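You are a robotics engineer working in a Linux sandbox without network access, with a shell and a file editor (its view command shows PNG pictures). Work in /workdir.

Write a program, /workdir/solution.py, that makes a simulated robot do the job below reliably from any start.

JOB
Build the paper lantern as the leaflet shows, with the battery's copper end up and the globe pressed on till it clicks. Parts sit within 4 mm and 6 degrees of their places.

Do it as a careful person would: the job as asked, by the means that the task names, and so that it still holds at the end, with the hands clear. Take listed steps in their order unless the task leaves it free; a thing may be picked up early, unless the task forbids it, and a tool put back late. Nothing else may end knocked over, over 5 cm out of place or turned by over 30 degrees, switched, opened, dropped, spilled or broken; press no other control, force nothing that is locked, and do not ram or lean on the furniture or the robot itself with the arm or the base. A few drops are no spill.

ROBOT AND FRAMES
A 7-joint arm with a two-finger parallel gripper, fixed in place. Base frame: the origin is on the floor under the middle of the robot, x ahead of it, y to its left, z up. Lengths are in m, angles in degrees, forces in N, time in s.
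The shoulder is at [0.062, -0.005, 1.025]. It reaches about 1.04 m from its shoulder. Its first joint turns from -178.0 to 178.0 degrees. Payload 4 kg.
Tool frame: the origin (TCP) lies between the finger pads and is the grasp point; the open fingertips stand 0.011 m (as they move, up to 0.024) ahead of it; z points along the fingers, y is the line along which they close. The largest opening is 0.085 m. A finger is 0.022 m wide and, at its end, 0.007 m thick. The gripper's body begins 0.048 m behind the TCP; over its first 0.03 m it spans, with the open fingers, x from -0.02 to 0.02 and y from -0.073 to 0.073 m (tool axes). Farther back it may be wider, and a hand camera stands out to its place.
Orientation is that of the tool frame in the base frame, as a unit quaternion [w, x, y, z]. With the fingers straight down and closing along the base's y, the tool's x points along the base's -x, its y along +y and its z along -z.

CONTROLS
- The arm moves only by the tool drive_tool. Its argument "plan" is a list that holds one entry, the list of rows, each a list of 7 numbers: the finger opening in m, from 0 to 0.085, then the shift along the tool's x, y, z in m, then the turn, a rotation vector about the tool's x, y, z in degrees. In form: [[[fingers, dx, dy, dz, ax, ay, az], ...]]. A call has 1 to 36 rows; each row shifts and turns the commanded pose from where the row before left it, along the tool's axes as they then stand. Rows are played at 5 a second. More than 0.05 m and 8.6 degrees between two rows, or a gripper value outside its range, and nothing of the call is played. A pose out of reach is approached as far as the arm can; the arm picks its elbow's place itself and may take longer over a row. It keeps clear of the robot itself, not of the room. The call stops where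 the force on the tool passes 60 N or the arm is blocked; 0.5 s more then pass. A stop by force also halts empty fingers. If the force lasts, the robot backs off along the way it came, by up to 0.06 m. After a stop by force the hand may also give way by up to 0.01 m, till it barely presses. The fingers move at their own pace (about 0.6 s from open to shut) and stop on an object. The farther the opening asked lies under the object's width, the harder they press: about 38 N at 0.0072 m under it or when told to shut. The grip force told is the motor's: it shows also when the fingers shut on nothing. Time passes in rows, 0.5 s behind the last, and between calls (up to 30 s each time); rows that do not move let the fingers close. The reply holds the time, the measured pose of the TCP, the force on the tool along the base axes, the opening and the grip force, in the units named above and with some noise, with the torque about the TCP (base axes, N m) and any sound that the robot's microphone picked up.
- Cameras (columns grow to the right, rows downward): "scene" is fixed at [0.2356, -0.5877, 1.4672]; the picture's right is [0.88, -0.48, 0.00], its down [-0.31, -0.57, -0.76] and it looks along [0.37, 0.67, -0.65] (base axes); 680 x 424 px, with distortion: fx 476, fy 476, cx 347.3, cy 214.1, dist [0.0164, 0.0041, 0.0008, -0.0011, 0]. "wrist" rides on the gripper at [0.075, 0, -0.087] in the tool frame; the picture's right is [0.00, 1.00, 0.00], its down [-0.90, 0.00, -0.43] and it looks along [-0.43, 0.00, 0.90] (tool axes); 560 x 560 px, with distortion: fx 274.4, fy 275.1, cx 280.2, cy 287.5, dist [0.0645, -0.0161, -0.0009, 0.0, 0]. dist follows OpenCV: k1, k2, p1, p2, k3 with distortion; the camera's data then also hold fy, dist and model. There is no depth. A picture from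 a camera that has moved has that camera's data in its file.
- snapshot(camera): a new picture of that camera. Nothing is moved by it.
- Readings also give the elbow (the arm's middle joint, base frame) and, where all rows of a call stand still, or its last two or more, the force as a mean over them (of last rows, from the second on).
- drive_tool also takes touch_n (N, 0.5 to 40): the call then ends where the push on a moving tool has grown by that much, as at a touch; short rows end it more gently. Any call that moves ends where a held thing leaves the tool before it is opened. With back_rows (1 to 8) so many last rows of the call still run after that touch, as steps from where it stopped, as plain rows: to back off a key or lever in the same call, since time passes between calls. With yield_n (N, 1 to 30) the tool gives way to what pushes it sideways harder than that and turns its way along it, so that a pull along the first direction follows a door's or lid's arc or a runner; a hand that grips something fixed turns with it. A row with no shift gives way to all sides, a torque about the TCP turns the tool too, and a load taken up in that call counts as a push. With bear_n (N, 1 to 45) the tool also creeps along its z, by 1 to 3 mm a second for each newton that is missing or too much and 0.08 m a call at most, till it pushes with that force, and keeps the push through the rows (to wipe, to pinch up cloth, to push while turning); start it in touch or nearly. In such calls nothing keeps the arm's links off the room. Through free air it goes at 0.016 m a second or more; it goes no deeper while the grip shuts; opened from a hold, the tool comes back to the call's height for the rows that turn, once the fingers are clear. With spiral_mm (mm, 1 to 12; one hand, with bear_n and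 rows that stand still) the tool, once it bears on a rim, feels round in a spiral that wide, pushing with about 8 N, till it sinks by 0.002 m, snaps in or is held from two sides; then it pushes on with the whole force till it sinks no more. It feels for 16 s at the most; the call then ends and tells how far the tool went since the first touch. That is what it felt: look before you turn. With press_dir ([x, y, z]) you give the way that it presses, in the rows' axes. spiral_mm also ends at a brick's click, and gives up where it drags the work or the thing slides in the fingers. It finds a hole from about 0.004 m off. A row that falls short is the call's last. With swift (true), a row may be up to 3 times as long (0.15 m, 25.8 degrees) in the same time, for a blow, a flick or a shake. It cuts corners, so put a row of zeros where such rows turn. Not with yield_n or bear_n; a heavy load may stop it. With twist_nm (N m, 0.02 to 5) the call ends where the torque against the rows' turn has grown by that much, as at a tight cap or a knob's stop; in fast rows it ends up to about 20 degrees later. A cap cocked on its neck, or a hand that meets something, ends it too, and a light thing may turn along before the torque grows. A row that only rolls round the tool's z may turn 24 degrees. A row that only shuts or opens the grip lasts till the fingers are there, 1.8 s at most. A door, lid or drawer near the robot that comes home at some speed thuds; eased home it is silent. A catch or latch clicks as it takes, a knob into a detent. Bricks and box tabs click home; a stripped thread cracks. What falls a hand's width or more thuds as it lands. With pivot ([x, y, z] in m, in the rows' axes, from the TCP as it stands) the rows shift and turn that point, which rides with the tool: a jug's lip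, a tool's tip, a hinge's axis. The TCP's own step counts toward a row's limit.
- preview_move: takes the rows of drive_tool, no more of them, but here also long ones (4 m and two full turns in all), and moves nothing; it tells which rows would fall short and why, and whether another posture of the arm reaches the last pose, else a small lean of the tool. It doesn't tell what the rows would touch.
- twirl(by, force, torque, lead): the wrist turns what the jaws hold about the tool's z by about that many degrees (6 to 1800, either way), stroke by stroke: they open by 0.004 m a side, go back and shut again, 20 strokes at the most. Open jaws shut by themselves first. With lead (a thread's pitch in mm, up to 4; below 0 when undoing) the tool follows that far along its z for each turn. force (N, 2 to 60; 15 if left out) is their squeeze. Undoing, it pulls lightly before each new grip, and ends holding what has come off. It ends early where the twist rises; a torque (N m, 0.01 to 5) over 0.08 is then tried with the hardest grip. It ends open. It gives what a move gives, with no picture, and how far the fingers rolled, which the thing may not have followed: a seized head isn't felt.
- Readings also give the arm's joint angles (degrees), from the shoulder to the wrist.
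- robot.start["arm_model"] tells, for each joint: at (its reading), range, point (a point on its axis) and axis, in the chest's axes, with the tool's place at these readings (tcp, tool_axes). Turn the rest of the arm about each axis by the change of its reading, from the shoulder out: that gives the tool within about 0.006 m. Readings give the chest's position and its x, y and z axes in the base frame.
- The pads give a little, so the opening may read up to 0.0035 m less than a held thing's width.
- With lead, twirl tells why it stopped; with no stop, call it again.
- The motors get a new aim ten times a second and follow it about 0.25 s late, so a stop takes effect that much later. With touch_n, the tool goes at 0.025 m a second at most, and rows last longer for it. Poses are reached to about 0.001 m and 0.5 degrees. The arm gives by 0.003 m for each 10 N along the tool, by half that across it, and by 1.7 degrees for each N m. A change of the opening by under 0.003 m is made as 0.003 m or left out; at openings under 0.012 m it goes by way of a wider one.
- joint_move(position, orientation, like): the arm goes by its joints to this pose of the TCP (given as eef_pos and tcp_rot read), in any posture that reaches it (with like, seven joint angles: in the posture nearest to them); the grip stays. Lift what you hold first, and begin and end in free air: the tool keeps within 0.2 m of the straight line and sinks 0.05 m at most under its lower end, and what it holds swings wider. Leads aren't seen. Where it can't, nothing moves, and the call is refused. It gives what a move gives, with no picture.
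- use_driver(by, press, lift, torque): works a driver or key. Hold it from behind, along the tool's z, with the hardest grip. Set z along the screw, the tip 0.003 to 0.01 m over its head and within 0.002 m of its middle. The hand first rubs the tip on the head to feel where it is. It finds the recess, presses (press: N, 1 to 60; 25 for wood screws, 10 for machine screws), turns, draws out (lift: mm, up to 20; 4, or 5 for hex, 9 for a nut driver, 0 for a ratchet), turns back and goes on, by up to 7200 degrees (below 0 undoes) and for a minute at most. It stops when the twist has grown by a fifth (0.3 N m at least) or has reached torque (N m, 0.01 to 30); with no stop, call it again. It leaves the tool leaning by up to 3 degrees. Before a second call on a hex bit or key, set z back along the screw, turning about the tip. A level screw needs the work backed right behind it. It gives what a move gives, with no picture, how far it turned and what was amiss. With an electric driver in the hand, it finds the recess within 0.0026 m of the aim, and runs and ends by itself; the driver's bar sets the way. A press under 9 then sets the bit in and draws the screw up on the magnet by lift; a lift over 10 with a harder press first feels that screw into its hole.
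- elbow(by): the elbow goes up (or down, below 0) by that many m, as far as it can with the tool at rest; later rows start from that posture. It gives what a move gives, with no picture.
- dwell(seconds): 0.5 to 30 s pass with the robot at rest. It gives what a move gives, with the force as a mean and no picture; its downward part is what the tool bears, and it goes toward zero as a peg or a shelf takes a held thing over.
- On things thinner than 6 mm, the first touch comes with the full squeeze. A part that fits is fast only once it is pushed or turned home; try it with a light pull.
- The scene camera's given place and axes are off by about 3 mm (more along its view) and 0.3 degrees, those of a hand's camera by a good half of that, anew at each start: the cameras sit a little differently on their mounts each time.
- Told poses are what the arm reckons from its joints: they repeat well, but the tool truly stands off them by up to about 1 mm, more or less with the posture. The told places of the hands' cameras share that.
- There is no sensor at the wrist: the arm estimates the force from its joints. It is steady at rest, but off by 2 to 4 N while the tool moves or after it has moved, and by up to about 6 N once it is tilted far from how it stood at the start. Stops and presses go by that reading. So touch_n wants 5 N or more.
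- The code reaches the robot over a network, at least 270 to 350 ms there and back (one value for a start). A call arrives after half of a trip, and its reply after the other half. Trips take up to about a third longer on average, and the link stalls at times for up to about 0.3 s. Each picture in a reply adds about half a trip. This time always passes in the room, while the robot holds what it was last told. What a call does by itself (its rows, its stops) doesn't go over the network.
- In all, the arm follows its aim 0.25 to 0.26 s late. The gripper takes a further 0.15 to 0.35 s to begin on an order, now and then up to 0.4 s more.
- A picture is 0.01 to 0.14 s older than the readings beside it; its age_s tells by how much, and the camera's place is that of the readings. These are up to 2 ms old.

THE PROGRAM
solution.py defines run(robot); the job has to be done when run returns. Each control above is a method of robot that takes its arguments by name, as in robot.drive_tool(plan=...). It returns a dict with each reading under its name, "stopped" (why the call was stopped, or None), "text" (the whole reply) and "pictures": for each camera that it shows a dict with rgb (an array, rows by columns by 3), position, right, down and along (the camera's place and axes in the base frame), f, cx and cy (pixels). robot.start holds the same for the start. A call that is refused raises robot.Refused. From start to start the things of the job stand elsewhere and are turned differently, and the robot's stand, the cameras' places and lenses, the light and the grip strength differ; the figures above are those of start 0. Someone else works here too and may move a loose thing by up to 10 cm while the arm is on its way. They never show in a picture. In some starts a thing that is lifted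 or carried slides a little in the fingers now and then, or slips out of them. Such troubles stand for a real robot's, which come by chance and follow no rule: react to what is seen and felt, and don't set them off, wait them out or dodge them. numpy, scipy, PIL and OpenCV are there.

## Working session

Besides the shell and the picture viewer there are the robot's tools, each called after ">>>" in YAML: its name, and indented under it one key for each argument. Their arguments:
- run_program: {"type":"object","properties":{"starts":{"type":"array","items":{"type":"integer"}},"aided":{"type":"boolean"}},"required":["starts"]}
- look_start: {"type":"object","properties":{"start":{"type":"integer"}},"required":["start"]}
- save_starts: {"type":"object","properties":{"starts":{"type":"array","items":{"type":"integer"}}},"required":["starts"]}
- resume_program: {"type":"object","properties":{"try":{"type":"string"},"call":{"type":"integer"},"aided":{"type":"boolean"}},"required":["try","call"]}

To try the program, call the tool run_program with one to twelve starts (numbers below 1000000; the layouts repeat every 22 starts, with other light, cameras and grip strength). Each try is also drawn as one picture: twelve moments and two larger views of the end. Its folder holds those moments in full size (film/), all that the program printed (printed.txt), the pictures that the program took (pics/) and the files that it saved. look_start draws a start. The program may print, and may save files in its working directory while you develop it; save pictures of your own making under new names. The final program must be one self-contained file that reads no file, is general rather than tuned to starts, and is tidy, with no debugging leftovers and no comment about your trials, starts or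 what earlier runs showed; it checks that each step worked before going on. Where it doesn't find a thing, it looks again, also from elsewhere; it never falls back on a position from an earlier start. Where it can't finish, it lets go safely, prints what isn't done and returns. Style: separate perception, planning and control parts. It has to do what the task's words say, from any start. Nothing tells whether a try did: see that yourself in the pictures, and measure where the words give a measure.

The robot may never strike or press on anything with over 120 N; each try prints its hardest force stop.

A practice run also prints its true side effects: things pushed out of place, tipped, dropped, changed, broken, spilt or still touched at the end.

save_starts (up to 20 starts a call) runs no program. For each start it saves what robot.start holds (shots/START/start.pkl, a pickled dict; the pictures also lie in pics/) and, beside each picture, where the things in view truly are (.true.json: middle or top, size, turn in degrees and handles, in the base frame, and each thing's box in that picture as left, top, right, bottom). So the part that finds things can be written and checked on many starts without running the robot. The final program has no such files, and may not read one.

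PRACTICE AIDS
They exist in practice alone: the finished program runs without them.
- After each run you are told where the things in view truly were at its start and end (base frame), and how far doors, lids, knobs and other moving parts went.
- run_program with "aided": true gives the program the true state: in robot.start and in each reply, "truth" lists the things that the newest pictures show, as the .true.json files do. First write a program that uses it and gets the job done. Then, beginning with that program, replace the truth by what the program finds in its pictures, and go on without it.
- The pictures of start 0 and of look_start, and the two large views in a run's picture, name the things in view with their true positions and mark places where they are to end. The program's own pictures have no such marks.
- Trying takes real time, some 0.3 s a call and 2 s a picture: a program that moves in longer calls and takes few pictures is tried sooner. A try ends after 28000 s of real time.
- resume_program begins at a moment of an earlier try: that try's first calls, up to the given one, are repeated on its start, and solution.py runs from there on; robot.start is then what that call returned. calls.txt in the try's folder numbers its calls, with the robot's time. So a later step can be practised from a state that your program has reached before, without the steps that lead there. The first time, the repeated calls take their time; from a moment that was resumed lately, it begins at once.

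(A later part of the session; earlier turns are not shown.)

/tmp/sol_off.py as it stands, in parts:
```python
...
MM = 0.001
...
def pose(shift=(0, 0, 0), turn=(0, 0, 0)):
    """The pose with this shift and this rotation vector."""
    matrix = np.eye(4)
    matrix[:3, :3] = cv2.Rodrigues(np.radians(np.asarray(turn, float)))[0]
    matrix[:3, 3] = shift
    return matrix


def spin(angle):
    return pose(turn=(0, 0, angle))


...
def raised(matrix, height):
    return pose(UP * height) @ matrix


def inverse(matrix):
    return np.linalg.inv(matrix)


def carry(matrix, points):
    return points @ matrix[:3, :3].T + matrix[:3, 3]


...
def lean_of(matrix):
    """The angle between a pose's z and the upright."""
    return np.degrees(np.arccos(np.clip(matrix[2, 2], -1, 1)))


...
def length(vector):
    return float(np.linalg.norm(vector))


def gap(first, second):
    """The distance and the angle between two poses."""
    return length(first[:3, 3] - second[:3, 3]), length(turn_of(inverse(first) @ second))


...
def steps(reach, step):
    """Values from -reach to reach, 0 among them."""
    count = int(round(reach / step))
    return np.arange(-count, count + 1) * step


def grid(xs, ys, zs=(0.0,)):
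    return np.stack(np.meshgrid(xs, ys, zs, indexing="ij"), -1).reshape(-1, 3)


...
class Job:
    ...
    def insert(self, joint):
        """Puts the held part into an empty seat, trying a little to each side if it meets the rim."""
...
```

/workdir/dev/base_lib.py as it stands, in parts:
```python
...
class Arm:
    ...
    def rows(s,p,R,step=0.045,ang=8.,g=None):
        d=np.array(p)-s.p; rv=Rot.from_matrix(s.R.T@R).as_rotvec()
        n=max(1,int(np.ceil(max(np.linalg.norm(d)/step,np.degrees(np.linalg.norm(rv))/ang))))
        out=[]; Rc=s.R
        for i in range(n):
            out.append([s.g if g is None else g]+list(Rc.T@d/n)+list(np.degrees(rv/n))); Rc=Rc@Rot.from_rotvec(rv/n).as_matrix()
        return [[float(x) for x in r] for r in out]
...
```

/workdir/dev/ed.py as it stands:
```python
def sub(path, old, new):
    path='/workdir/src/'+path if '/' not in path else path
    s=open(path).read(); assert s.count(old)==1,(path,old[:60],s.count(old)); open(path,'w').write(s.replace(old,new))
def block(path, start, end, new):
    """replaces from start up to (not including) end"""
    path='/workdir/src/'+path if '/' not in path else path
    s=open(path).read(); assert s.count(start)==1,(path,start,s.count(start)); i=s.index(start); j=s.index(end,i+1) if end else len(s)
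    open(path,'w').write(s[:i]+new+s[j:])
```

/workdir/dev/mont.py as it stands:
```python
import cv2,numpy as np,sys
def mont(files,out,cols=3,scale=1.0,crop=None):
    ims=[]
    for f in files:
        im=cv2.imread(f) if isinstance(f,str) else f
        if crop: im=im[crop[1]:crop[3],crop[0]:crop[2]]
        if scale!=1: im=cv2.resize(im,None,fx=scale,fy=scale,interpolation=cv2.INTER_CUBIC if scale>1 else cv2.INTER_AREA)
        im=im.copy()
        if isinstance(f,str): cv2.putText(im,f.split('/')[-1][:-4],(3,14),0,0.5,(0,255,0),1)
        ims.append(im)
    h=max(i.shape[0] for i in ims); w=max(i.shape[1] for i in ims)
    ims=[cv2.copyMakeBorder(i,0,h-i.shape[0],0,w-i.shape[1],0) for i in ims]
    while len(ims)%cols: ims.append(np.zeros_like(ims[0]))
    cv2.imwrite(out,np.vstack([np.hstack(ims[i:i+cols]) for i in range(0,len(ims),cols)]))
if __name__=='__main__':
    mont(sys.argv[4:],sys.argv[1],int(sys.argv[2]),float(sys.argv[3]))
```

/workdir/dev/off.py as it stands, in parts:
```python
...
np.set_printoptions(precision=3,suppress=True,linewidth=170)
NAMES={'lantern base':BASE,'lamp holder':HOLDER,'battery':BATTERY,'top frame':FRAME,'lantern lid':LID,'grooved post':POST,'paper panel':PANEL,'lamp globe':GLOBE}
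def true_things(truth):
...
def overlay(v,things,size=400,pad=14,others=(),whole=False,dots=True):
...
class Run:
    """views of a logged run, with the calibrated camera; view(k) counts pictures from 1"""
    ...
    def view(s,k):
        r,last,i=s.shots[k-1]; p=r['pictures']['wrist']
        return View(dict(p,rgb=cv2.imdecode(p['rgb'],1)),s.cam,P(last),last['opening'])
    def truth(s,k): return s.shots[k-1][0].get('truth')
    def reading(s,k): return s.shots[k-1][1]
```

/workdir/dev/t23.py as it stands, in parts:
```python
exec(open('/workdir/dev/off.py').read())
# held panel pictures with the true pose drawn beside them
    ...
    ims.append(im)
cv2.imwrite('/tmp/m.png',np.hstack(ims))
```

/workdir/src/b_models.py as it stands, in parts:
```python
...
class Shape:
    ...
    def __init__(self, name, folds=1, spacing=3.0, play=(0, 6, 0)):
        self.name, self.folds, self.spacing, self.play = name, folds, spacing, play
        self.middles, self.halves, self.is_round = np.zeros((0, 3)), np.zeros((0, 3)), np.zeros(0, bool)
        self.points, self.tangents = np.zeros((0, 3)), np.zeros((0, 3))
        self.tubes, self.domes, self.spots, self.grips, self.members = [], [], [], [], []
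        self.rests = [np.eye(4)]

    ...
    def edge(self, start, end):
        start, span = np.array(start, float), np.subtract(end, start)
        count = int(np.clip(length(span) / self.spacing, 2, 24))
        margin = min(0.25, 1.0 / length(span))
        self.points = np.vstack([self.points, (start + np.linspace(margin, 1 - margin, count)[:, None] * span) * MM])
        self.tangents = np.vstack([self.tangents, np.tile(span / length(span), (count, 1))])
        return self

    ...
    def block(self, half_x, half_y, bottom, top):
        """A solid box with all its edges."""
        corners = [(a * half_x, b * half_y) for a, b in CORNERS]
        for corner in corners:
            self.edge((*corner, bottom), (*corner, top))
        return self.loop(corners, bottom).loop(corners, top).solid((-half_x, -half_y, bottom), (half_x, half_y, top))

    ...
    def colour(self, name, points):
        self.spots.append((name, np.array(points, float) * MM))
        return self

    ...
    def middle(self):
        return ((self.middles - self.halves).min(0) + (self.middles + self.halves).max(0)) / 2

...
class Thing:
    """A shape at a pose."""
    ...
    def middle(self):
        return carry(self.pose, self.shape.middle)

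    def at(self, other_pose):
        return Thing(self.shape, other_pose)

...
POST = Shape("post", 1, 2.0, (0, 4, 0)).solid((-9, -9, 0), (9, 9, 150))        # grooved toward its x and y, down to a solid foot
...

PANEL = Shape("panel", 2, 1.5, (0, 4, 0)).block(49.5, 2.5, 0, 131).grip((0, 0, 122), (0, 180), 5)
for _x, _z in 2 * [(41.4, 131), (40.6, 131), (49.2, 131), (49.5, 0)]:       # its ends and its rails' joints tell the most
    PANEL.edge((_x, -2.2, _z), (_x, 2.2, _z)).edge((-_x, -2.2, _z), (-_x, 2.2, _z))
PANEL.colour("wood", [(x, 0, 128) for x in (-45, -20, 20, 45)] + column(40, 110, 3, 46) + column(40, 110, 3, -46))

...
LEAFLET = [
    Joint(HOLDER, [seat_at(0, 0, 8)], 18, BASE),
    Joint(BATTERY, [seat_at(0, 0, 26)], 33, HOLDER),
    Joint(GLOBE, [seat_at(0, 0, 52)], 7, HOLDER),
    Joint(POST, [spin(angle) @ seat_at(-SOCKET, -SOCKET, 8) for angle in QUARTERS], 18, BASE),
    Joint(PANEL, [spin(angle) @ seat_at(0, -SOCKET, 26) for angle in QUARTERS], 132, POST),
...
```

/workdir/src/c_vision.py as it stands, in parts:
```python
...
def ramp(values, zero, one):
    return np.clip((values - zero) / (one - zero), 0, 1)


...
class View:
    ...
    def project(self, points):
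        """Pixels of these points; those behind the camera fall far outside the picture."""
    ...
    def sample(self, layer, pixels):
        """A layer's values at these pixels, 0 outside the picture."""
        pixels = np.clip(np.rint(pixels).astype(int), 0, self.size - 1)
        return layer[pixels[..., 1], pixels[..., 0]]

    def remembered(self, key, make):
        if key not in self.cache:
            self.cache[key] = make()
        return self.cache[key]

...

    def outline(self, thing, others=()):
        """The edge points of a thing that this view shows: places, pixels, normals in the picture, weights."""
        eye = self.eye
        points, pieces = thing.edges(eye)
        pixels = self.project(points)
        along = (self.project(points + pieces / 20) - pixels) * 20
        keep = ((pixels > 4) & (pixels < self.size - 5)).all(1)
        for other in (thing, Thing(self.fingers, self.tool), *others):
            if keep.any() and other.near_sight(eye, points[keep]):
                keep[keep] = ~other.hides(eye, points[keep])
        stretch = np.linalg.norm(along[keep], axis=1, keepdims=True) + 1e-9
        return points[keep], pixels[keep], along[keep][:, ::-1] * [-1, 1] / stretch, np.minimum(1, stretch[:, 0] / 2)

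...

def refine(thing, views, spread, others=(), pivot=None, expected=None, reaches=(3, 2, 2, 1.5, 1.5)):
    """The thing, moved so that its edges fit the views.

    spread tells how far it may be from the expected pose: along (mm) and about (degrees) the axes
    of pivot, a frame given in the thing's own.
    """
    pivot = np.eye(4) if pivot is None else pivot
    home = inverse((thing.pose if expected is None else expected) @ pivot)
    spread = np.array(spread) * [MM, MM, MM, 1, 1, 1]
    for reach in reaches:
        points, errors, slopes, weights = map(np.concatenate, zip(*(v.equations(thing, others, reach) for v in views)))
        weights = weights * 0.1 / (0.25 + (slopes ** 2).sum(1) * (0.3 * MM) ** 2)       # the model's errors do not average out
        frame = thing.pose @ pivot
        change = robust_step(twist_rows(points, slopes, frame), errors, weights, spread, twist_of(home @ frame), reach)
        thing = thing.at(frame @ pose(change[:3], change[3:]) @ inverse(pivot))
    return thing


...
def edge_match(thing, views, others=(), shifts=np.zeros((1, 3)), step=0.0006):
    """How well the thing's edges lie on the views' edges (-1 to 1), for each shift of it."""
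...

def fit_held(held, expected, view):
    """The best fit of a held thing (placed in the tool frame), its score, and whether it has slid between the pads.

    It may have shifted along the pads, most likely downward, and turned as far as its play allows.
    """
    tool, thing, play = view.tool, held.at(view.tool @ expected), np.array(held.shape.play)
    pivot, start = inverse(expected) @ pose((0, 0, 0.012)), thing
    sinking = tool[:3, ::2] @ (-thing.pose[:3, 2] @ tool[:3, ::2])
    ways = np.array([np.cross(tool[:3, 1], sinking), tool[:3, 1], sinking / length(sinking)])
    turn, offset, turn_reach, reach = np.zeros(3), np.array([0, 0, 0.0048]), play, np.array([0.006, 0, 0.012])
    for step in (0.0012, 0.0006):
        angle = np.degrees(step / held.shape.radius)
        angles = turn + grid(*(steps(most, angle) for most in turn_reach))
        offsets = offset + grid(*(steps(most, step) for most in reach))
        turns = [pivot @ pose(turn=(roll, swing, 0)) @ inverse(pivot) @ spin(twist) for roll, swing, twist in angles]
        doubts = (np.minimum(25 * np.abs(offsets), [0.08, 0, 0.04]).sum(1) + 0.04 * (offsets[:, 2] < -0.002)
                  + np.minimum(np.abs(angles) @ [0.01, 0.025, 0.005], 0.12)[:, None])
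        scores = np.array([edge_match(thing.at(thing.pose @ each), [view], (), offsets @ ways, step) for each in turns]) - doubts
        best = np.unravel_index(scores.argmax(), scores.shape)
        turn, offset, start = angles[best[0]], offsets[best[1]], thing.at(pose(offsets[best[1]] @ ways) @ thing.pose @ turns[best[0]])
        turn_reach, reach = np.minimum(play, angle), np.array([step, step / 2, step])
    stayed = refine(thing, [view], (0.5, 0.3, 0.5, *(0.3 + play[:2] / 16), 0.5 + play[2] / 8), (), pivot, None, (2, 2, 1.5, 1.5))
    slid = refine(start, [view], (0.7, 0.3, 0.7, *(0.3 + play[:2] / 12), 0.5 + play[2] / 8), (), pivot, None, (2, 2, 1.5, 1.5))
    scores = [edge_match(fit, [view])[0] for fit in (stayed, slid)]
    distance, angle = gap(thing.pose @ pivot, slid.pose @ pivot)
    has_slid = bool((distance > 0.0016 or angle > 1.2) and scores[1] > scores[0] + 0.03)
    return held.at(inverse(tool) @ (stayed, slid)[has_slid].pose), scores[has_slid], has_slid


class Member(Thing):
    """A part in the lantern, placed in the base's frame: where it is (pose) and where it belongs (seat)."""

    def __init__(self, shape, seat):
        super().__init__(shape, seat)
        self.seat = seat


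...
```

```bash
cd /workdir; cat > dev/t24.py <<'E'
exec(open('/workdir/dev/off.py').read())
SH={j.shape.name:j.shape for j in LEAFLET}; ims=[]
for a in sys.argv[1:]:
    run,k=a.split(':'); R=Run(run); k=int(k)
    _,name,e,f,sc,sl=[h for h in R.d['held'] if h[0]==k][0]; v=R.view(k)
    th=Thing(SH[name],v.tool@e); t=min([t for t in R.truth(k) if t['name']=='paper panel'],key=lambda t:length(t['centre']-th.middle))
    dz=t['centre'][2]+R.bias[2]-th.middle[2]; th=th.at(raised(th.pose,dz))
    zs=steps(0.012,0.0004); xs=steps(0.005,0.0004)
    S=edge_match(th,[v],(),grid(xs,[0],zs)@v.tool[:3,:3].T).reshape(len(xs),len(zs))
    i,j=np.unravel_index(S.argmax(),S.shape); print(a,S.max().round(2),S.min().round(2),xs[i],zs[j],'at truth',S[len(xs)//2,len(zs)//2].round(2))
    ims.append(cv2.resize(cv2.applyColorMap((np.clip((S-0.2)/0.5,0,1)*255).astype(np.uint8),cv2.COLORMAP_JET),None,fx=7,fy=7,interpolation=0))
mont(ims,'/tmp/m.png',2)
E
python3 dev/t24.py 017_start23:81 017_start23:94 013_start23:106 013_start23:107 013_start25:63 017_start23:86 2>&1 | tail -8
```

```text
017_start23:81 0.62 0.06 -0.0004 -0.0016 at truth 0.36
017_start23:94 0.79 -0.33 -0.0016 0.0044 at truth 0.72
013_start23:106 0.74 0.07 0.0 -0.006 at truth 0.6
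013_start23:107 0.65 -0.05 -0.0024000000000000002 0.0076 at truth 0.38
013_start25:63 0.64 -0.04 -0.0004 0.0004 at truth 0.58
017_start23:86 0.79 -0.0 0.0 -0.0004 at truth 0.74
```

View /tmp/m.png

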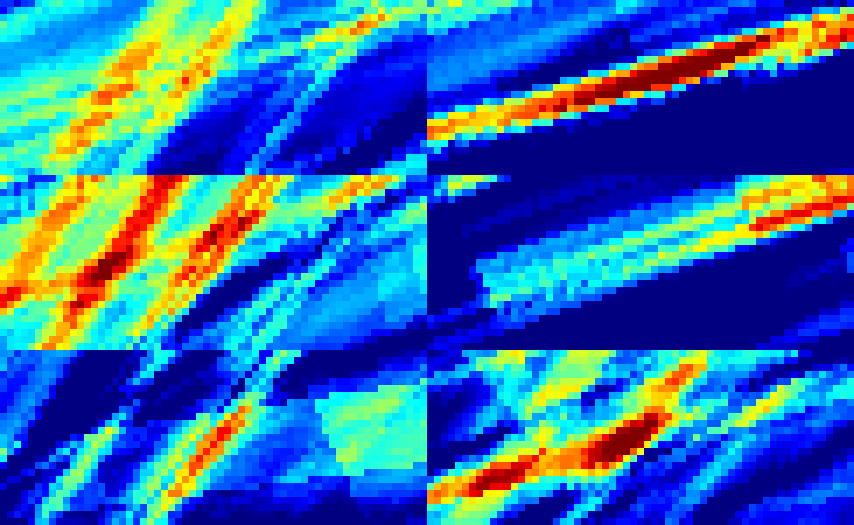

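```bash
cd /workdir; python3 - <<'E'
import sys; sys.path.insert(0,'dev')
from ed import *
sub('b_models.py','''for _x, _z in 2 * [(41.4, 131), (40.6, 131), (49.2, 131), (49.5, 0)]:       # its ends and its rails' joints tell the most
    PANEL.edge((_x, -2.2, _z), (_x, 2.2, _z)).edge((-_x, -2.2, _z), (-_x, 2.2, _z))
''','''for _x, _z in 3 * [(41.4, 131), (40.6, 131), (49.2, 131), (49.5, 0)]:       # its ends and its rails' joints tell the most
    PANEL.edge((_x, -1, _z), (_x, 1, _z)).edge((-_x, -1, _z), (-_x, 1, _z))
''')
E
cat > dev/t25.py <<'E'
exec(open('/workdir/dev/off.py').read())
# profiles along the middle of held panels, against the true pose
SH={j.shape.name:j.shape for j in LEAFLET}; rows=[]
for run in sys.argv[1:]:
    R=Run(run); last=0
    for k,name,e,f,sc,sl in R.d['held']:
        if name!='panel' or k==last+1: last=k if name=='panel' else 0; continue
        last=k; v=R.view(k); th=Thing(PANEL,v.tool@f); t=min([t for t in R.truth(k) if t['name']=='paper panel'],key=lambda t:length(t['centre']-th.middle))
        dz=t['centre'][2]+R.bias[2]-th.middle[2]; th=th.at(raised(th.pose,dz if abs(dz)>0.0015 else 0))
        s=1 if (inverse(v.tool)@th.pose)[0,0]>0 else -1
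        parts=[]
        for xs,z in ((np.arange(56,42,-0.1),0),(np.arange(54,36,-0.1),131),(np.arange(-35,-56,-0.1),131)):
            pts=np.array([[[s*x,y,z] for x in xs] for y in np.linspace(-2,2,36)])*MM
            px=v.project(carry(th.pose,pts)).astype(np.float32)
            im=cv2.remap(v.image[...,::-1].astype(np.uint8),px,None,cv2.INTER_CUBIC)
            for m in (49.5,41,-41,-49.5):
                if z==0 and m!=49.5: continue
                i=np.argmin(abs(xs-m))
                if abs(xs[i]-m)<0.2: im[:5,i]=(0,255,0)
            parts+= [im,np.zeros((36,6,3),np.uint8)]
        rows+=[np.hstack(parts),np.zeros((3,sum(p.shape[1] for p in parts),3),np.uint8)]
cv2.imwrite('/tmp/m.png',cv2.resize(np.vstack(rows),None,fx=1.8,fy=1))
E
python3 dev/t25.py 017_start23 017_start24 017_start27 017_start28 013_start23
```

```text
(no output)
```

View /tmp/m.png

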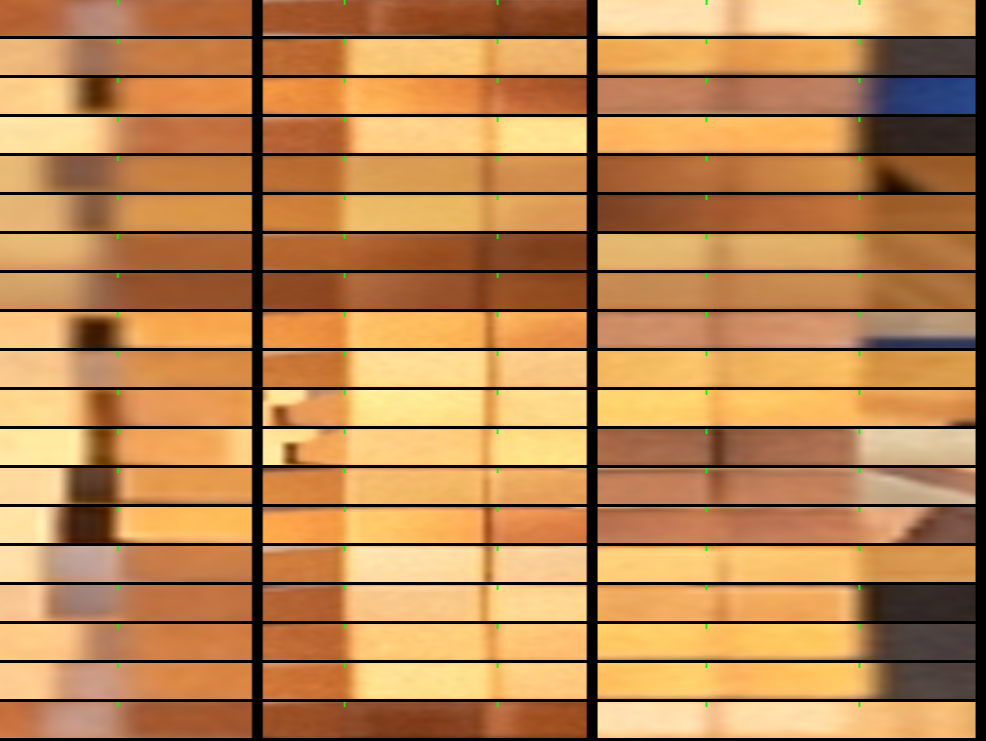

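```bash
cd /workdir; sed -i 's/3 \* \[(41.4, 131), (40.6, 131), (49.2, 131), (49.5, 0)\]/3 * [(41.9, 131), (41.1, 131), (49.3, 131), (49.5, 0)]/' src/b_models.py
(python3 dev/t22.py panel 017_start23 017_start24 013_start25 013_start24 > /tmp/a.txt 2>&1 &  python3 dev/t22.py panel 017_start27 017_start28 013_start23 013_start27 013_start28 > /tmp/b.txt 2>&1; wait); cut -c1-150 /tmp/a.txt /tmp/b.txt
```

```text
017_start23 82 panel 0.53 1 [-0.5 -0.  -6.   0.   0.1 -0. ] err [ 1.1 -0.6 -6. ] yaw 0.3 lean 0.3/0
017_start23 94 panel 0.53 0 [ 0.  -0.  -0.1  0.   0.3 -0. ] err [ 0.7  0.2 -6.3] yaw 0.0 lean 0.7/0
017_start23 95 panel 0.45 0 [ 0.  -0.  -0.1  0.   0.1 -0. ] err [-0.2  0.8 -6.8] yaw 0.0 lean 0.3/0
013_start25 67 panel 0.74 1 [ 0.3  0.6 -1.2  0.  -2.2 -0. ] err [-1.8  1.6 -6.6] yaw 0.2 lean 2.2/0
013_start25 68 panel 0.72 0 [ 0. -0. -0.  0. -0. -0.] err [-2.2  0.7 -7.3] yaw -0.3 lean 0.3/2
013_start25 69 panel 0.71 0 [ 0.  0. -0.  0. -0. -0.] err [-1.8  0.8 -7.6] yaw -0.2 lean 0.2/2
013_start25 70 panel 0.74 0 [ 0.  0. -0.  0. -0. -0.] err [-1.1  1.3 -6.6] yaw 0.2 lean 2.6/0
013_start25 76 panel 0.72 1 [ 0.2  0.6 -0.6  0.  -2.6 -0.1] err [-2.2  1.7 -6.6] yaw -0.1 lean 0.4/3
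013_start25 77 panel 0.69 0 [-0.  -0.   0.   0.  -0.1 -0. ] err [-2.7  1.2 -6.7] yaw -0.1 lean 0.2/3
013_start25 78 panel 0.73 0 [-0.1 -0.   0.   0.  -0.1 -0. ] err [-2.5  0.7 -6.6] yaw 0.4 lean 0.4/3
panel 22 [0.65 0.14 0.99 0.63 3.2  0.19]
013_start23 103 panel 0.65 1 [ 0.1 -0.  -5.9  0.   0.1 -0. ] err [ 0.9 -0.1 -5.7] yaw 0.6 lean 0.4/0
013_start23 104 panel 0.62 0 [ 0. -0.  0. -0.  0. -0.] err [ 0.5 -0.6 -5.6] yaw 0.7 lean 0.0/0
013_start23 105 panel 0.60 0 [ 0.1  0.  -0.   0.   0.  -0. ] err [ 1.5 -0.6 -6.1] yaw 0.1 lean 0.3/0
013_start23 106 panel 0.64 0 [-0.   0.   0.1  0.   0.1  0. ] err [ 0.8 -0.2 -6.2] yaw 0.6 lean 0.3/0
013_start23 107 panel 0.64 1 [ 0.1 -0.   1.8  0.   0.5 -0. ] err [ 1.3 -0.5 -7.2] yaw 0.1 lean 0.1/0
panel 16 [0.67 0.15 0.5  0.44 2.15 0.27]
```

```bash
cd /workdir; python3 - <<'E'
import sys; sys.path.insert(0,'dev')
from ed import *
block('b_models.py','for _x, _z in 3 *','PANEL.colour','''for _x, _z in 4 * [(49.2, 131), (-49.5, 131), (49.5, 0), (-49.5, 0)]:       # seen edge-on, its ends tell the most
    PANEL.edge((_x, -1, _z), (_x, 1, _z))
''')
E
sed -i 's/^for _x, _z in 4 \* \[(49.2, 131), (-49.5, 131)/for _x, _z in 4 * [(49.3, 131), (-49.3, 131)/' src/b_models.py
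(python3 dev/t22.py panel 017_start23 017_start24 013_start25 013_start24 > /tmp/a.txt 2>&1 &  python3 dev/t22.py panel 017_start27 017_start28 013_start23 013_start27 013_start28 > /tmp/b.txt 2>&1; wait); cut -c1-150 /tmp/a.txt /tmp/b.txt
```

```text
017_start23 94 panel 0.75 1 [ 0.  -0.5  5.5 -0.   0.3  0.1] err [ 0.7 -0.3 -0.7] yaw -0.1 lean 0.6/0
013_start25 67 panel 0.71 1 [-0.1  0.6 -0.   0.  -2.2 -0. ] err [-2.1  1.6 -5.4] yaw 0.2 lean 2.2/0
013_start25 68 panel 0.69 0 [-0. -0.  0.  0. -0. -0.] err [-2.5  0.7 -6.1] yaw -0.3 lean 0.3/2
013_start25 69 panel 0.69 0 [-0. -0.  0.  0. -0. -0.] err [-2.1  0.7 -6.4] yaw -0.2 lean 0.2/2
013_start25 70 panel 0.71 0 [-0. -0.  0.  0. -0. -0.] err [-1.4  1.3 -5.3] yaw 0.2 lean 2.6/0
013_start25 76 panel 0.75 1 [ 0.1  0.1  0.  -0.  -2.6  0.1] err [-2.3  1.2 -6. ] yaw -0.2 lean 0.3/3
013_start25 77 panel 0.73 0 [-0.  0. -0.  0. -0.  0.] err [-2.8  0.7 -6.1] yaw -0.4 lean 0.2/3
013_start25 78 panel 0.73 0 [-0.1  0.  -0.   0.  -0.1  0. ] err [-2.6  0.2 -6. ] yaw 0.1 lean 0.3/3
panel 22 [0.7  0.14 1.06 0.54 2.14 0.2 ]
013_start23 103 panel 0.65 1 [ 0.1 -0.  -5.9  0.   0.1 -0. ] err [ 0.9 -0.1 -5.7] yaw 0.6 lean 0.4/0
013_start23 104 panel 0.64 0 [ 0.1  0.   0.1 -0.   0.  -0. ] err [ 0.6 -0.6 -5.5] yaw 0.7 lean 0.1/0
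013_start23 105 panel 0.60 0 [ 0.1  0.   0.   0.   0.  -0. ] err [ 1.6 -0.6 -6. ] yaw 0.1 lean 0.3/0
013_start23 106 panel 0.64 0 [0.  0.  0.1 0.  0.1 0. ] err [ 0.9 -0.2 -6.2] yaw 0.6 lean 0.3/0
013_start23 107 panel 0.63 0 [0.3 0.  0.1 0.  0.4 0. ] err [ 1.4 -0.4 -9. ] yaw 0.1 lean 0.2/0
panel 16 [0.7  0.16 0.52 0.44 2.24 0.27]
```

```bash
cd /workdir; python3 - <<'E'
import sys; sys.path.insert(0,'dev')
from ed import *
sub('b_models.py','''        self.points, self.tangents = np.zeros((0, 3)), np.zeros((0, 3))
        self.tubes''','''        self.points, self.tangents, self.seams = np.zeros((0, 3)), np.zeros((0, 3)), np.zeros((0, 3))
        self.tubes''')
sub('b_models.py','''PANEL.colour("wood",''','''PANEL.seams = grid((-41.5, 41.5), [0], [131]) * MM
PANEL.colour("wood",''')
sub('b_models.py','for _x, _z in 4 * [','for _x, _z in 3 * [')
sub('c_vision.py','''    def outline(self, thing, others=()):''','''    def seams(self, smear):
        """How clearly a thin dark line runs across each pixel (0 to 1), smeared by so many rows."""
        def make():
            light = np.log(cv2.GaussianBlur(self.image.mean(2), (5, 3), 1.2, sigmaY=0.5) + 12)
            depth = np.minimum(np.roll(light, 2, 0), np.roll(light, -2, 0)) - light
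            return cv2.dilate(ramp(depth, 0.006, 0.03), np.ones((1 + 2 * smear, 1)))
        return self.remembered(("seams", smear), make)

    def outline(self, thing, others=()):''')
block('c_vision.py','def fit_held(','class Member(','''def held_match(thing, view, shifts=np.zeros((1, 3)), step=0.0006):
    """How well the edges and the seams of a held thing fit a view, for each shift of it."""
    seams = view.sample(view.seams(round(step / 0.0006)), view.project(carry(thing.pose, thing.shape.seams) + shifts[:, None]))
    return edge_match(thing, [view], (), shifts, step) + 0.12 * seams.sum(1)


def fit_held(held, expected, view):
    """The best fit of a held thing (placed in the tool frame), its score, and whether it has slid between the pads.

    It may have shifted along the pads, most likely downward, and turned as far as its play allows.
    """
    tool, thing, play = view.tool, held.at(view.tool @ expected), np.array(held.shape.play)
    pivot, sinking = inverse(expected) @ pose((0, 0, 0.012)), tool[:3, ::2] @ (-thing.pose[:3, 2] @ tool[:3, ::2])
    ways = np.array([np.cross(tool[:3, 1], sinking), tool[:3, 1], sinking / length(sinking)])
    turn, turn_reach, offset, reach = np.zeros(3), play, np.array([0, 0, 0.0048]), np.array([0.006, 0, 0.012])
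    for step in (0.0012, 0.0006):
        angle = np.degrees(step / held.shape.radius)
        angles = turn + grid(*(steps(most, angle) for most in turn_reach))
        offsets = offset + grid(*(steps(most, step) for most in reach))
        turned = [thing.pose @ pivot @ pose(turn=(roll, swing, 0)) @ inverse(pivot) @ spin(twist) for roll, swing, twist in angles]
        doubts = (np.minimum(25 * np.abs(offsets), [0.08, 0, 0.04]).sum(1) + 0.04 * (offsets[:, 2] < -0.002)
                  + np.minimum(np.abs(angles) @ [0.01, 0.0008 * held.shape.radius / MM, 0.005], 0.12)[:, None])
        scores = np.array([held_match(thing.at(each), view, offsets @ ways, step) for each in turned]) - doubts
        row, place = np.unravel_index(scores.argmax(), scores.shape)
        turn, turn_reach, offset, reach = angles[row], np.minimum(play, angle), offsets[place], step * np.array([1, 0.5, 1.5])
    spread = (0.5, 0.3, 0.5, *(0.3 + play[:2] / 16), 0.5 + play[2] / 8)
    fits = [refine(thing.at(start), [view], spread, (), pivot, None, (2, 2, 1.5, 1.5))
            for start in (thing.pose, pose(offset @ ways) @ turned[row])]
    stayed, slid = (held_match(fit, view)[0] for fit in fits)
    distance, angle = gap(thing.pose @ pivot, fits[1].pose @ pivot)
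    has_slid = bool((distance > 0.0016 or angle > 1.6) and slid > stayed + 0.03)
    return held.at(inverse(tool) @ fits[int(slid > stayed + 0.03)].pose), max(stayed, slid), has_slid


''')
E
(python3 dev/t22.py panel 017_start23 017_start24 013_start25 013_start24 > /tmp/a.txt 2>&1 &  python3 dev/t22.py panel 017_start27 017_start28 013_start23 013_start27 013_start28 > /tmp/b.txt 2>&1; wait); cut -c1-150 /tmp/a.txt /tmp/b.txt
```

```text
017_start23 94 panel 0.84 1 [ 0.  -0.   5.4  0.   0.2 -0.1] err [ 0.7  0.2 -0.7] yaw 0.1 lean 0.6/0
013_start25 67 panel 0.94 1 [-1.   0.1  5.9  0.   0.6  0.1] err [-0.3  1.   0.9] yaw 0.1 lean 0.6/0
013_start25 76 panel 0.70 1 [-0.9  0.5  6.5 -0.   0.3 -0.1] err [-0.5  1.6  1. ] yaw -0.1 lean 3.2/3
013_start25 77 panel 0.90 1 [-0.1 -0.1  0.6  0.  -3.1 -0. ] err [-4.5  1.1  0.9] yaw -0.1 lean 0.2/3
013_start25 78 panel 0.90 0 [-0.1 -0.  -0.   0.   0.   0. ] err [-4.3  0.6  1. ] yaw 0.3 lean 0.5/3
panel 22 [0.91 0.15 0.86 0.57 0.5  0.2 ]
013_start23 107 panel 0.72 1 [ 0.1 -0.6 -4.7 -0.1  0.6  0.2] err [ 1.3 -1.  -7.9] yaw -0.1 lean 0.2/0
panel 16 [0.9  0.14 0.54 0.51 0.85 0.27]
```

```bash
cd /workdir; sed -i 's/Shape("panel", 2, 1.5, (0, 4, 0))/Shape("panel", 2, 1.5, (0, 0, 0))/' src/b_models.py; python3 - <<'E'
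exec(open('/workdir/dev/off.py').read())
R=Run('013_start23'); ims=[]
e=[h for h in R.d['held'] if h[0]==103][0][2]
for k in (103,106,107):
    v=R.view(k); th=Thing(PANEL,v.tool@e)
    zs=steps(0.012,0.0004); xs=steps(0.005,0.0004)
    S=held_match(th,v,grid(xs,[0],zs)@v.tool[:3,:3].T).reshape(len(xs),len(zs))
    i,j=np.unravel_index(S.argmax(),S.shape); print(k,S.max().round(2),xs[i],zs[j])
    ims.append(cv2.resize(cv2.applyColorMap((np.clip((S-0.4)/0.5,0,1)*255).astype(np.uint8),cv2.COLORMAP_JET),None,fx=7,fy=7,interpolation=0))
    u=int(v.project(th.middle[None])[0,0])
    a=v.image[40:460,u-14:u+14,::-1].astype(np.uint8); b=(v.seams(0)[40:460,u-14:u+14]*255).astype(np.uint8)
    ims.append(cv2.resize(np.vstack([a.transpose(1,0,2),cv2.cvtColor(b.T.copy(),8)]),None,fx=2,fy=3))
cv2.imwrite('/tmp/m.png',np.vstack([np.hstack([ims[i],cv2.copyMakeBorder(ims[i+1],0,7,0,0,0)]) for i in (0,2,4)]))
E
```

```text
103 0.68 -0.0004 0.0
106 0.8 0.0 -0.0008
107 0.82 0.0036000000000000003 -0.0064
```

View /tmp/m.png

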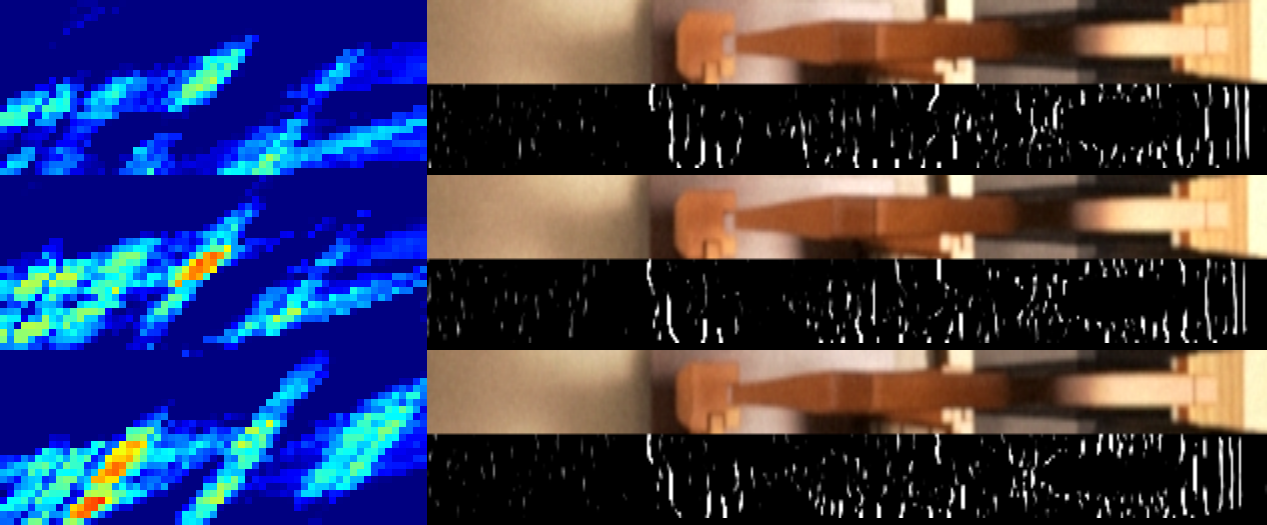

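```bash
cd /workdir; python3 - <<'E'
import sys; sys.path.insert(0,'dev')
from ed import *
sub('c_vision.py','np.array([0, 0, 0.0048]), np.array([0.006, 0, 0.012])','np.array([0, 0, 0.006]), np.array([0.006, 0, 0.0072])')
sub('c_vision.py','''        doubts = (np.minimum(25 * np.abs(offsets), [0.08, 0, 0.04]).sum(1) + 0.04 * (offsets[:, 2] < -0.002)
''','''        doubts = (np.minimum(25 * np.abs(offsets), [0.08, 0, 0.04]).sum(1)
''')
sub('c_vision.py','ramp(depth, 0.006, 0.03)','ramp(depth, 0.01, 0.045)')
E
(python3 dev/t22.py all 017_start23 017_start24 013_start25 013_start24 017_start25 > /tmp/a.txt 2>&1 &  python3 dev/t22.py all 017_start27 017_start28 013_start23 013_start27 013_start28 013_start26 > /tmp/b.txt 2>&1; wait); cut -c1-130 /tmp/a.txt /tmp/b.txt
```

```text
017_start23 55 post 0.68 1 [-1.1 -0.1  3.   0.1  0.  -0. ] err [-1.2 -0.4  0.8] yaw 0.0 lean 0.3/0
017_start23 62 post 0.71 1 [-0.  -0.2  1.8  0.1  0.  -0.1] err [-0.5  0.1  0.7] yaw -0.2 lean 0.5/0
017_start23 94 panel 0.87 1 [ 0.1 -0.5  5.5 -0.   0.1  0.1] err [ 0.6 -0.3 -0.7] yaw -0.1 lean 0.5/0
017_start23 101 top frame 0.75 1 [-0.7  0.1  6.6  0.  -0.3  0.1] err [-1.2 -0.4 -0.1] yaw -0.3 lean 0.5/1
017_start23 108 lid 0.71 1 [ 2.5 -0.1  0.6  0.   0.1 -2.5] err [-0.3  0.4  0.6] yaw -0.3 lean 0.4/2
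013_start25 29 globe 0.68 1 [-0.6  0.  -1.2 -6.7  0.1 -0. ] err [0.1 1.3 2.3] yaw 0.0 lean 7.0/8
013_start25 67 panel 0.85 1 [-1.1  0.1  6.5  0.   0.   0.1] err [-1.   1.   1.4] yaw 0.1 lean 0.2/0
013_start25 76 panel 0.85 1 [-1.   0.1  6.5  0.   0.1  0.1] err [-0.7  1.2  0.9] yaw -0.3 lean 3.0/3
017_start25 16 holder 0.72 1 [-0.3  0.1 -0.1 -0.1  0.1  5.7] err [-0.7  0.8  0.5] yaw 0.3 lean 0.1/0
017_start25 45 holder 0.81 1 [ 0.1  0.3  0.2  0.  -0.2  7.8] err [-1.  -0.6 -0.5] yaw -0.9 lean 0.4/0
017_start25 46 holder 0.72 1 [-0.4  0.1  5.3 -0.  -0.3  1.2] err [-1.4  0.3  0.6] yaw 0.1 lean 0.6/1
017_start25 77 holder 0.80 1 [-0.9  0.3  0.  -0.1 -0.2  8.7] err [-0.8 -0.4 -0.2] yaw -0.0 lean 0.3/0
holder 26 [0.72 0.4  0.89 0.48 0.28 0.35]
battery 9 [0.63 0.18 0.67 0.42 0.83 0.  ]
globe 16 [0.68 0.56 0.64 0.45 0.94 0.  ]
post 21 [0.65 0.18 0.57 0.26 0.48 0.26]
panel 22 [0.89 0.14 0.61 0.51 0.51 0.21]
top frame 6 [0.71 0.3  0.75 0.59 0.43 0.21]
lid 7 [0.74 0.74 0.5  0.28 1.06 0.25]
013_start23 21 globe 0.54 1 [ 0.9 -0.6  0.2  2.2 -0.1  0. ] err [ 2.3 -1.  -0. ] yaw 0.0 lean 0.9/0
013_start23 107 panel 0.75 1 [ 0.  -0.   2.9 -0.   0.1 -0.1] err [ 0.7 -0.5 -0.3] yaw 0.1 lean 0.5/0
013_start26 25 globe 0.68 1 [ 0.1  0.  -1.2  4.6  0.1  0. ] err [0.9 1.3 0.7] yaw 0.0 lean 4.8/6
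013_start26 26 globe 0.67 1 [-0.6 -0.1 -3.1 -8.6  0.1 -0. ] err [0.4 1.9 2.4] yaw 0.0 lean 4.5/6
013_start26 51 post 0.75 0 [-0.1 -0.1 -0.  -0.1 -0.2 -0. ] err [-2.6 -0.2  0.4] yaw -0.1 lean 21.7/22
013_start26 52 post 0.74 0 [-0.1 -0.1 -0.  -0.  -0.2 -0.1] err [-2.4  0.7 -0.1] yaw 0.2 lean 21.9/22
013_start26 53 post 0.79 1 [-4.8 -0.1  6.6 -0.  -0.1 -0. ] err [-4.8  0.9  5.4] yaw 0.3 lean 19.8/19
013_start26 54 post 0.76 0 [ 0.  -0.  -0.  -0.  -0.1 -0. ] err [-5.3 -0.4  5.5] yaw -0.3 lean 0.3/1
holder 10 [0.71 0.35 0.4  0.43 0.4  0.28]
battery 10 [0.65 0.13 0.31 0.54 0.85 0.  ]
globe 17 [0.68 0.43 0.65 0.8  0.9  0.  ]
post 34 [0.69 0.15 0.84 0.63 0.73 0.33]
panel 16 [0.88 0.12 0.37 0.47 0.35 0.27]
top frame 6 [0.66 0.18 0.2  0.63 0.84 0.14]
lid 4 [0.8  0.45 0.55 0.34 1.26 0.28]
```

```bash
cd /workdir; python3 - <<'E'
import sys; sys.path.insert(0,'dev')
from ed import *
sub('c_vision.py','''    has_slid = bool((distance > 0.0016 or angle > 1.6) and slid > stayed + 0.03)
    return held.at(inverse(tool) @ fits[int(slid > stayed + 0.03)].pose), max(stayed, slid), has_slid
''','''    better = bool(slid > stayed + 0.01 + 0.75 * doubts[row, place])
    if distance > 0.0016 or angle > 1.6: print('   gain', round(slid-stayed,2), round(doubts[row,place],2), better)
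    return held.at(inverse(tool) @ fits[better].pose), max(stayed, slid), better and (distance > 0.0016 or angle > 1.6)
''')
E
(python3 dev/t22.py all 017_start23 013_start25 017_start25 > /tmp/a.txt 2>&1 &  python3 dev/t22.py all 013_start23 013_start26 > /tmp/b.txt 2>&1; wait); cat /tmp/a.txt /tmp/b.txt | grep -v '\] *$' | cut -c1-80 | paste -sd' ' | sed 's/   gain/\ngain/g' | cut -c1-120;  sed -i "/print('   gain'/d" src/c_vision.py
```

```text
gain 0.19 0.07 True 017_start23 55 post 0.68 1 [-1.1 -0.1  3.   0.1  0.  -0. ] err [-1.2 -0.4  0.8]  
gain 0.08 0.04 True 017_start23 62 post 0.71 1 [-0.  -0.2  1.8  0.1  0.  -0.1] err [-0.5  0.1  0.7]  
gain 0.28 0.04 True 017_start23 94 panel 0.87 1 [ 0.1 -0.5  5.5 -0.   0.1  0.1] err [ 0.6 -0.3 -0.7] 
gain 0.49 0.06 True 017_start23 101 top frame 0.75 1 [-0.7  0.1  6.6  0.  -0.3  0.1] err [-1.2 -0.4  
gain 0.43 0.09 True 017_start23 108 lid 0.71 1 [ 2.5 -0.1  0.6  0.   0.1 -2.5] err [-0.3  0.4  0.6]  
gain 0.25 0.11 True 013_start25 29 globe 0.68 1 [-0.6  0.  -1.2 -6.7  0.1 -0. ] err [0.1 1.3 2.3] ya 
gain 0.1 0.04 True 013_start25 67 panel 0.85 1 [-1.1  0.1  6.5  0.   0.   0.1] err [-1.   1.   1.4] 
gain 0.22 0.04 True 013_start25 76 panel 0.85 1 [-1.   0.1  6.5  0.   0.1  0.1] err [-0.7  1.2  0.9] 
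gain 0.01 0.01 False 
gain 0.1 0.03 True 017_start25 16 holder 0.72 1 [-0.3  0.1 -0.1 -0.1  0.1  5.7] err [-0.7  0.8  0.5 
gain 0.11 0.04 True 017_start25 45 holder 0.81 1 [ 0.1  0.3  0.2  0.  -0.2  7.8] err [-1.  -0.6 -0.5 
gain 0.26 0.05 True 017_start25 46 holder 0.72 1 [-0.4  0.1  5.3 -0.  -0.3  1.2] err [-1.4  0.3  0.6 
gain 0.13 0.06 True 017_start25 77 holder 0.80 1 [-0.9  0.3  0.  -0.1 -0.2  8.7] err [-0.8 -0.4 -0.2 
gain 0.1 0.05 True 013_start23 21 globe 0.54 1 [ 0.9 -0.6  0.2  2.2 -0.1  0. ] err [ 2.3 -1.  -0. ] 
gain 0.18 0.04 True 013_start23 107 panel 0.75 1 [ 0.  -0.   2.9 -0.   0.1 -0.1] err [ 0.7 -0.5 -0.3 
gain 0.11 0.07 True 013_start26 25 globe 0.68 1 [ 0.1  0.  -1.2  4.6  0.1  0. ] err [0.9 1.3 0.7] ya 
gain 0.47 0.14 True 013_start26 26 globe 0.67 1 [-0.6 -0.1 -3.1 -8.6  0.1 -0. ] err [0.4 1.9 2.4] ya 013_start26 27 glob
gain 0.03 0.06 False 013_start26 51 post 0.75 0 [-0.1 -0.1 -0.  -0.1 -0.2 -0. ] err [-2.6 -0.2  0.4]  013_start26 52 pos
gain 0.22 0.12 True 013_start26 53 post 0.79 1 [-4.8 -0.1  6.6 -0.  -0.1 -0. ] err [-4.8  0.9  5.4]  013_start26 54 post
```

```bash
cd /workdir; python3 - <<'E'
exec(open('/workdir/dev/off.py').read())
R=Run('013_start26'); ims=[]
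e=[h for h in R.d['held'] if h[0]==50][0][2]
for k in (52,53,54):
    v=R.view(k); th=Thing(POST,v.tool@e); fit=fit_held(Thing(POST,e),e,v)[0]
    ims.append(overlay(v,[th],520)[:,130:390]); 
    if k==53: ims.append(overlay(v,[fit.at(v.tool@fit.pose)],520)[:,130:390])
cv2.imwrite('/tmp/m.png',np.hstack(ims))
E
```

```text
(no output)
```

View /tmp/m.png

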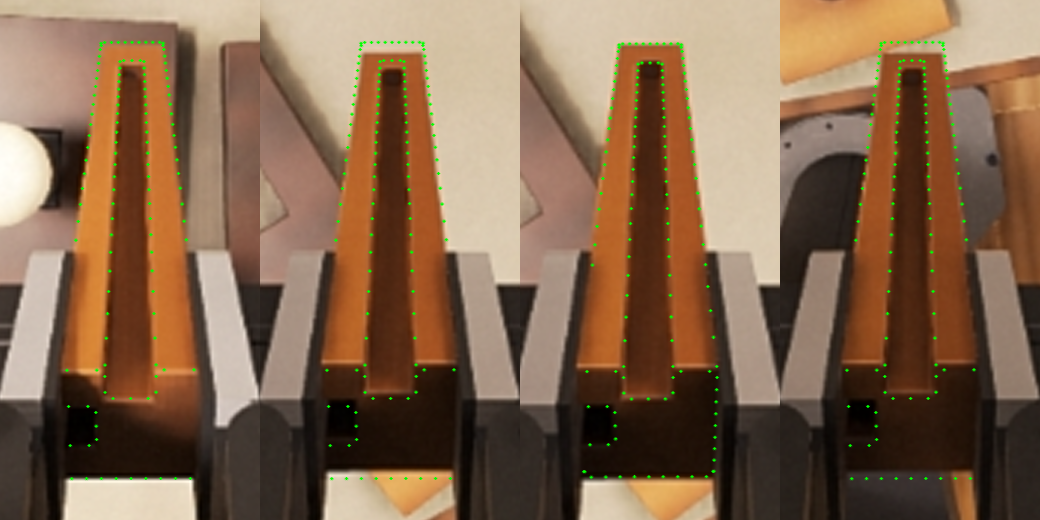

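```bash
cd /workdir; python3 - <<'E'
exec(open('/workdir/dev/off.py').read())
R=Run('013_start26'); print(R.bias)
e=[h for h in R.d['held'] if h[0]==50][0][2]
for k in range(48,58):
    v=R.view(k); th=Thing(POST,v.tool@e)
    t=min([t for t in R.truth(k) if t['name']=='grooved post'],key=lambda t:length(t['centre']-th.middle))
    print(k,(carry(inverse(v.tool),t['centre']+R.bias)*1e3).round(1),(carry(e,POST.middle)*1e3).round(1),t['tilt'],t['foot_top_z'],round(180-lean_of(v.tool),1),R.reading(k)['opening'])
E
```

```text
[ 0.     0.    -0.001]
48 [  0.3   0.3 110.4] [ 0.2 -0.  69.7] 0 [0.746, 0.896] 0.4 0.032
49 [ 1.6  1.3 69.6] [ 0.2 -0.  69.7] 0 [0.746, 0.896] 0.2 0.032
50 [ 1.7 -0.1 69.5] [ 0.2 -0.  69.7] 10 [0.977, 1.127] 10.2 0.0179
51 [ 2.5  0.2 69.3] [ 0.2 -0.  69.7] 22 [0.944, 1.09] 21.9 0.0179
52 [ 2.3 -0.8 69.8] [ 0.2 -0.  69.7] 22 [0.944, 1.09] 22.1 0.0179
53 [ 0.2 -1.  70.9] [ 0.2 -0.  69.7] 19 [0.941, 1.089] 19.9 0.0179
54 [ 0.7  0.4 70.8] [ 0.2 -0.  69.7] 1 [0.954, 1.104] 0.3 0.0179
55 [ 0.9 -0.6 70.3] [ 0.2 -0.  69.7] 6 [0.954, 1.105] 4.8 0.0179
56 [ 0.2 -0.5 71. ] [ 0.2 -0.  69.7] 9 [0.973, 1.124] 10.0 0.0179
57 [ 0.5 -0.1 70.7] [ 0.2 -0.  69.7] 21 [0.942, 1.089] 22.1 0.0179
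```

```bash
cd /workdir; python3 - <<'E'
import sys; sys.path.insert(0,'dev')
from ed import *
sub('c_vision.py','''    spread = (0.5, 0.3, 0.5, *(0.3 + play[:2] / 16), 0.5 + play[2] / 8)
    fits = [refine(thing.at(start), [view], spread, (), pivot, None, (2, 2, 1.5, 1.5))
            for start in (thing.pose, pose(offset @ ways) @ turned[row])]
''','''    fits = [refine(thing.at(start), [view], (shift, 0.3, shift, *(0.3 + share * play[:2]), 0.5 + play[2] / 8), (), pivot)
            for start, shift, share in ((thing.pose, 0.5, 0.06), (pose(offset @ ways) @ turned[row], 1.2, 0.15))]
''')
sub('c_vision.py','''def refine(thing, views, spread, others=(), pivot=None, expected=None, reaches=(3, 2, 2, 1.5, 1.5)):''','''def refine(thing, views, spread, others=(), pivot=None, expected=None):''')
sub('c_vision.py','''    for reach in reaches:
''','''    for reach in (2.5, 2, 2, 1.5, 1.5):
''')
sub('c_vision.py','[0.01, 0.0008 * held.shape.radius / MM, 0.005]','[0.01, 0.025, 0.005]')
E
(python3 dev/t22.py all 017_start23 017_start24 013_start25 013_start24 017_start25 > /tmp/a.txt 2>&1 &  python3 dev/t22.py all 017_start27 017_start28 013_start23 013_start27 013_start28 013_start26 > /tmp/b.txt 2>&1; wait); cut -c1-130 /tmp/a.txt /tmp/b.txt
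```

```text
017_start23 55 post 0.69 1 [-1.2 -0.1  3.1  0.1  0.  -0. ] err [-1.2 -0.4  0.8] yaw 0.0 lean 0.3/0
017_start23 62 post 0.71 1 [-0.1 -0.2  1.8  0.1  0.  -0.1] err [-0.5  0.1  0.7] yaw -0.2 lean 0.5/0
017_start23 94 panel 0.88 1 [ 0.1 -0.5  5.5 -0.   0.1  0.1] err [ 0.7 -0.3 -0.7] yaw -0.1 lean 0.5/0
017_start23 101 top frame 0.70 1 [-0.5  0.1  6.   0.  -0.7  0.1] err [-1.2 -0.3 -0.8] yaw -0.3 lean 0.8/1
017_start23 108 lid 0.70 1 [ 2.6 -0.1  0.7  0.   0.3 -2.4] err [-0.2  0.4  0.6] yaw -0.4 lean 0.5/2
013_start25 29 globe 0.68 1 [-0.5 -0.1 -1.5 -6.9  0.3 -0. ] err [0.1 1.2 2.1] yaw 0.0 lean 7.2/8
013_start25 67 panel 0.89 1 [-1.   0.1  6.   0.   0.   0.1] err [-0.9  1.   1. ] yaw 0.1 lean 0.2/0
013_start25 76 panel 0.87 1 [-0.8  0.1  6.   0.   0.1  0.1] err [-0.5  1.2  0.5] yaw -0.2 lean 3.0/3
017_start25 16 holder 0.73 1 [-0.4  0.1 -0.  -0.1  0.1  5.7] err [-0.7  0.8  0.5] yaw 0.2 lean 0.1/0
017_start25 45 holder 0.81 1 [ 0.   0.3  0.4  0.  -0.3  7.6] err [-1.1 -0.6 -0.3] yaw -0.7 lean 0.4/0
017_start25 46 holder 0.74 1 [-0.8  0.1  5.7 -0.  -0.3  0.7] err [-1.8  0.3  1.3] yaw 0.7 lean 0.6/1
017_start25 77 holder 0.80 1 [-1.1  0.3  0.3 -0.1 -0.2  8.5] err [-1.  -0.4  0.1] yaw 0.1 lean 0.3/0
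holder 26 [0.72 0.37 0.99 0.47 0.37 0.38]
battery 9 [0.62 0.16 0.54 0.42 0.78 0.  ]
globe 16 [0.67 0.49 0.65 0.48 0.96 0.  ]
post 21 [0.65 0.13 0.55 0.27 0.47 0.25]
panel 22 [0.9  0.1  0.54 0.51 0.44 0.22]
top frame 6 [0.7  0.2  0.7  0.56 1.02 0.22]
lid 7 [0.73 0.5  0.45 0.29 1.01 0.27]
013_start23 21 globe 0.54 1 [ 1.2 -0.6  0.2  2.3 -0.4 -0. ] err [ 2.5 -1.  -0. ] yaw 0.0 lean 0.9/0
013_start23 107 panel 0.78 1 [ 0.1 -0.   2.5 -0.   0.1 -0.1] err [ 0.8 -0.5 -0.6] yaw 0.1 lean 0.5/0
013_start26 25 globe 0.67 1 [ 0.2  0.1 -1.5  4.7  0.   0. ] err [1.1 1.4 0.5] yaw 0.0 lean 5.0/6
013_start26 26 globe 0.70 1 [-0.6 -0.1 -3.4 -9.   1.6 -0. ] err [0.7 2.  1.8] yaw 0.0 lean 4.5/6
013_start26 51 post 0.74 0 [-0.1 -0.1 -0.  -0.1 -0.2 -0. ] err [-2.6 -0.2  0.4] yaw -0.1 lean 21.7/22
013_start26 52 post 0.73 0 [-0.1 -0.1 -0.  -0.  -0.2 -0.1] err [-2.4  0.7 -0.1] yaw 0.2 lean 21.9/22
013_start26 54 post 0.73 1 [-1.3 -0.1  2.3 -0.  -1.1 -0. ] err [-2.8 -0.4  1.2] yaw -0.3 lean 1.1/1
holder 10 [0.71 0.29 0.4  0.47 0.41 0.31]
battery 10 [0.65 0.12 0.37 0.54 1.03 0.  ]
globe 17 [0.68 0.36 0.74 0.79 0.84 0.  ]
post 34 [0.69 0.13 0.77 0.62 0.37 0.33]
panel 16 [0.88 0.09 0.38 0.5  0.38 0.29]
top frame 6 [0.67 0.17 0.21 0.63 0.79 0.15]
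lid 4 [0.8  0.4  0.77 0.34 1.66 0.38]
```

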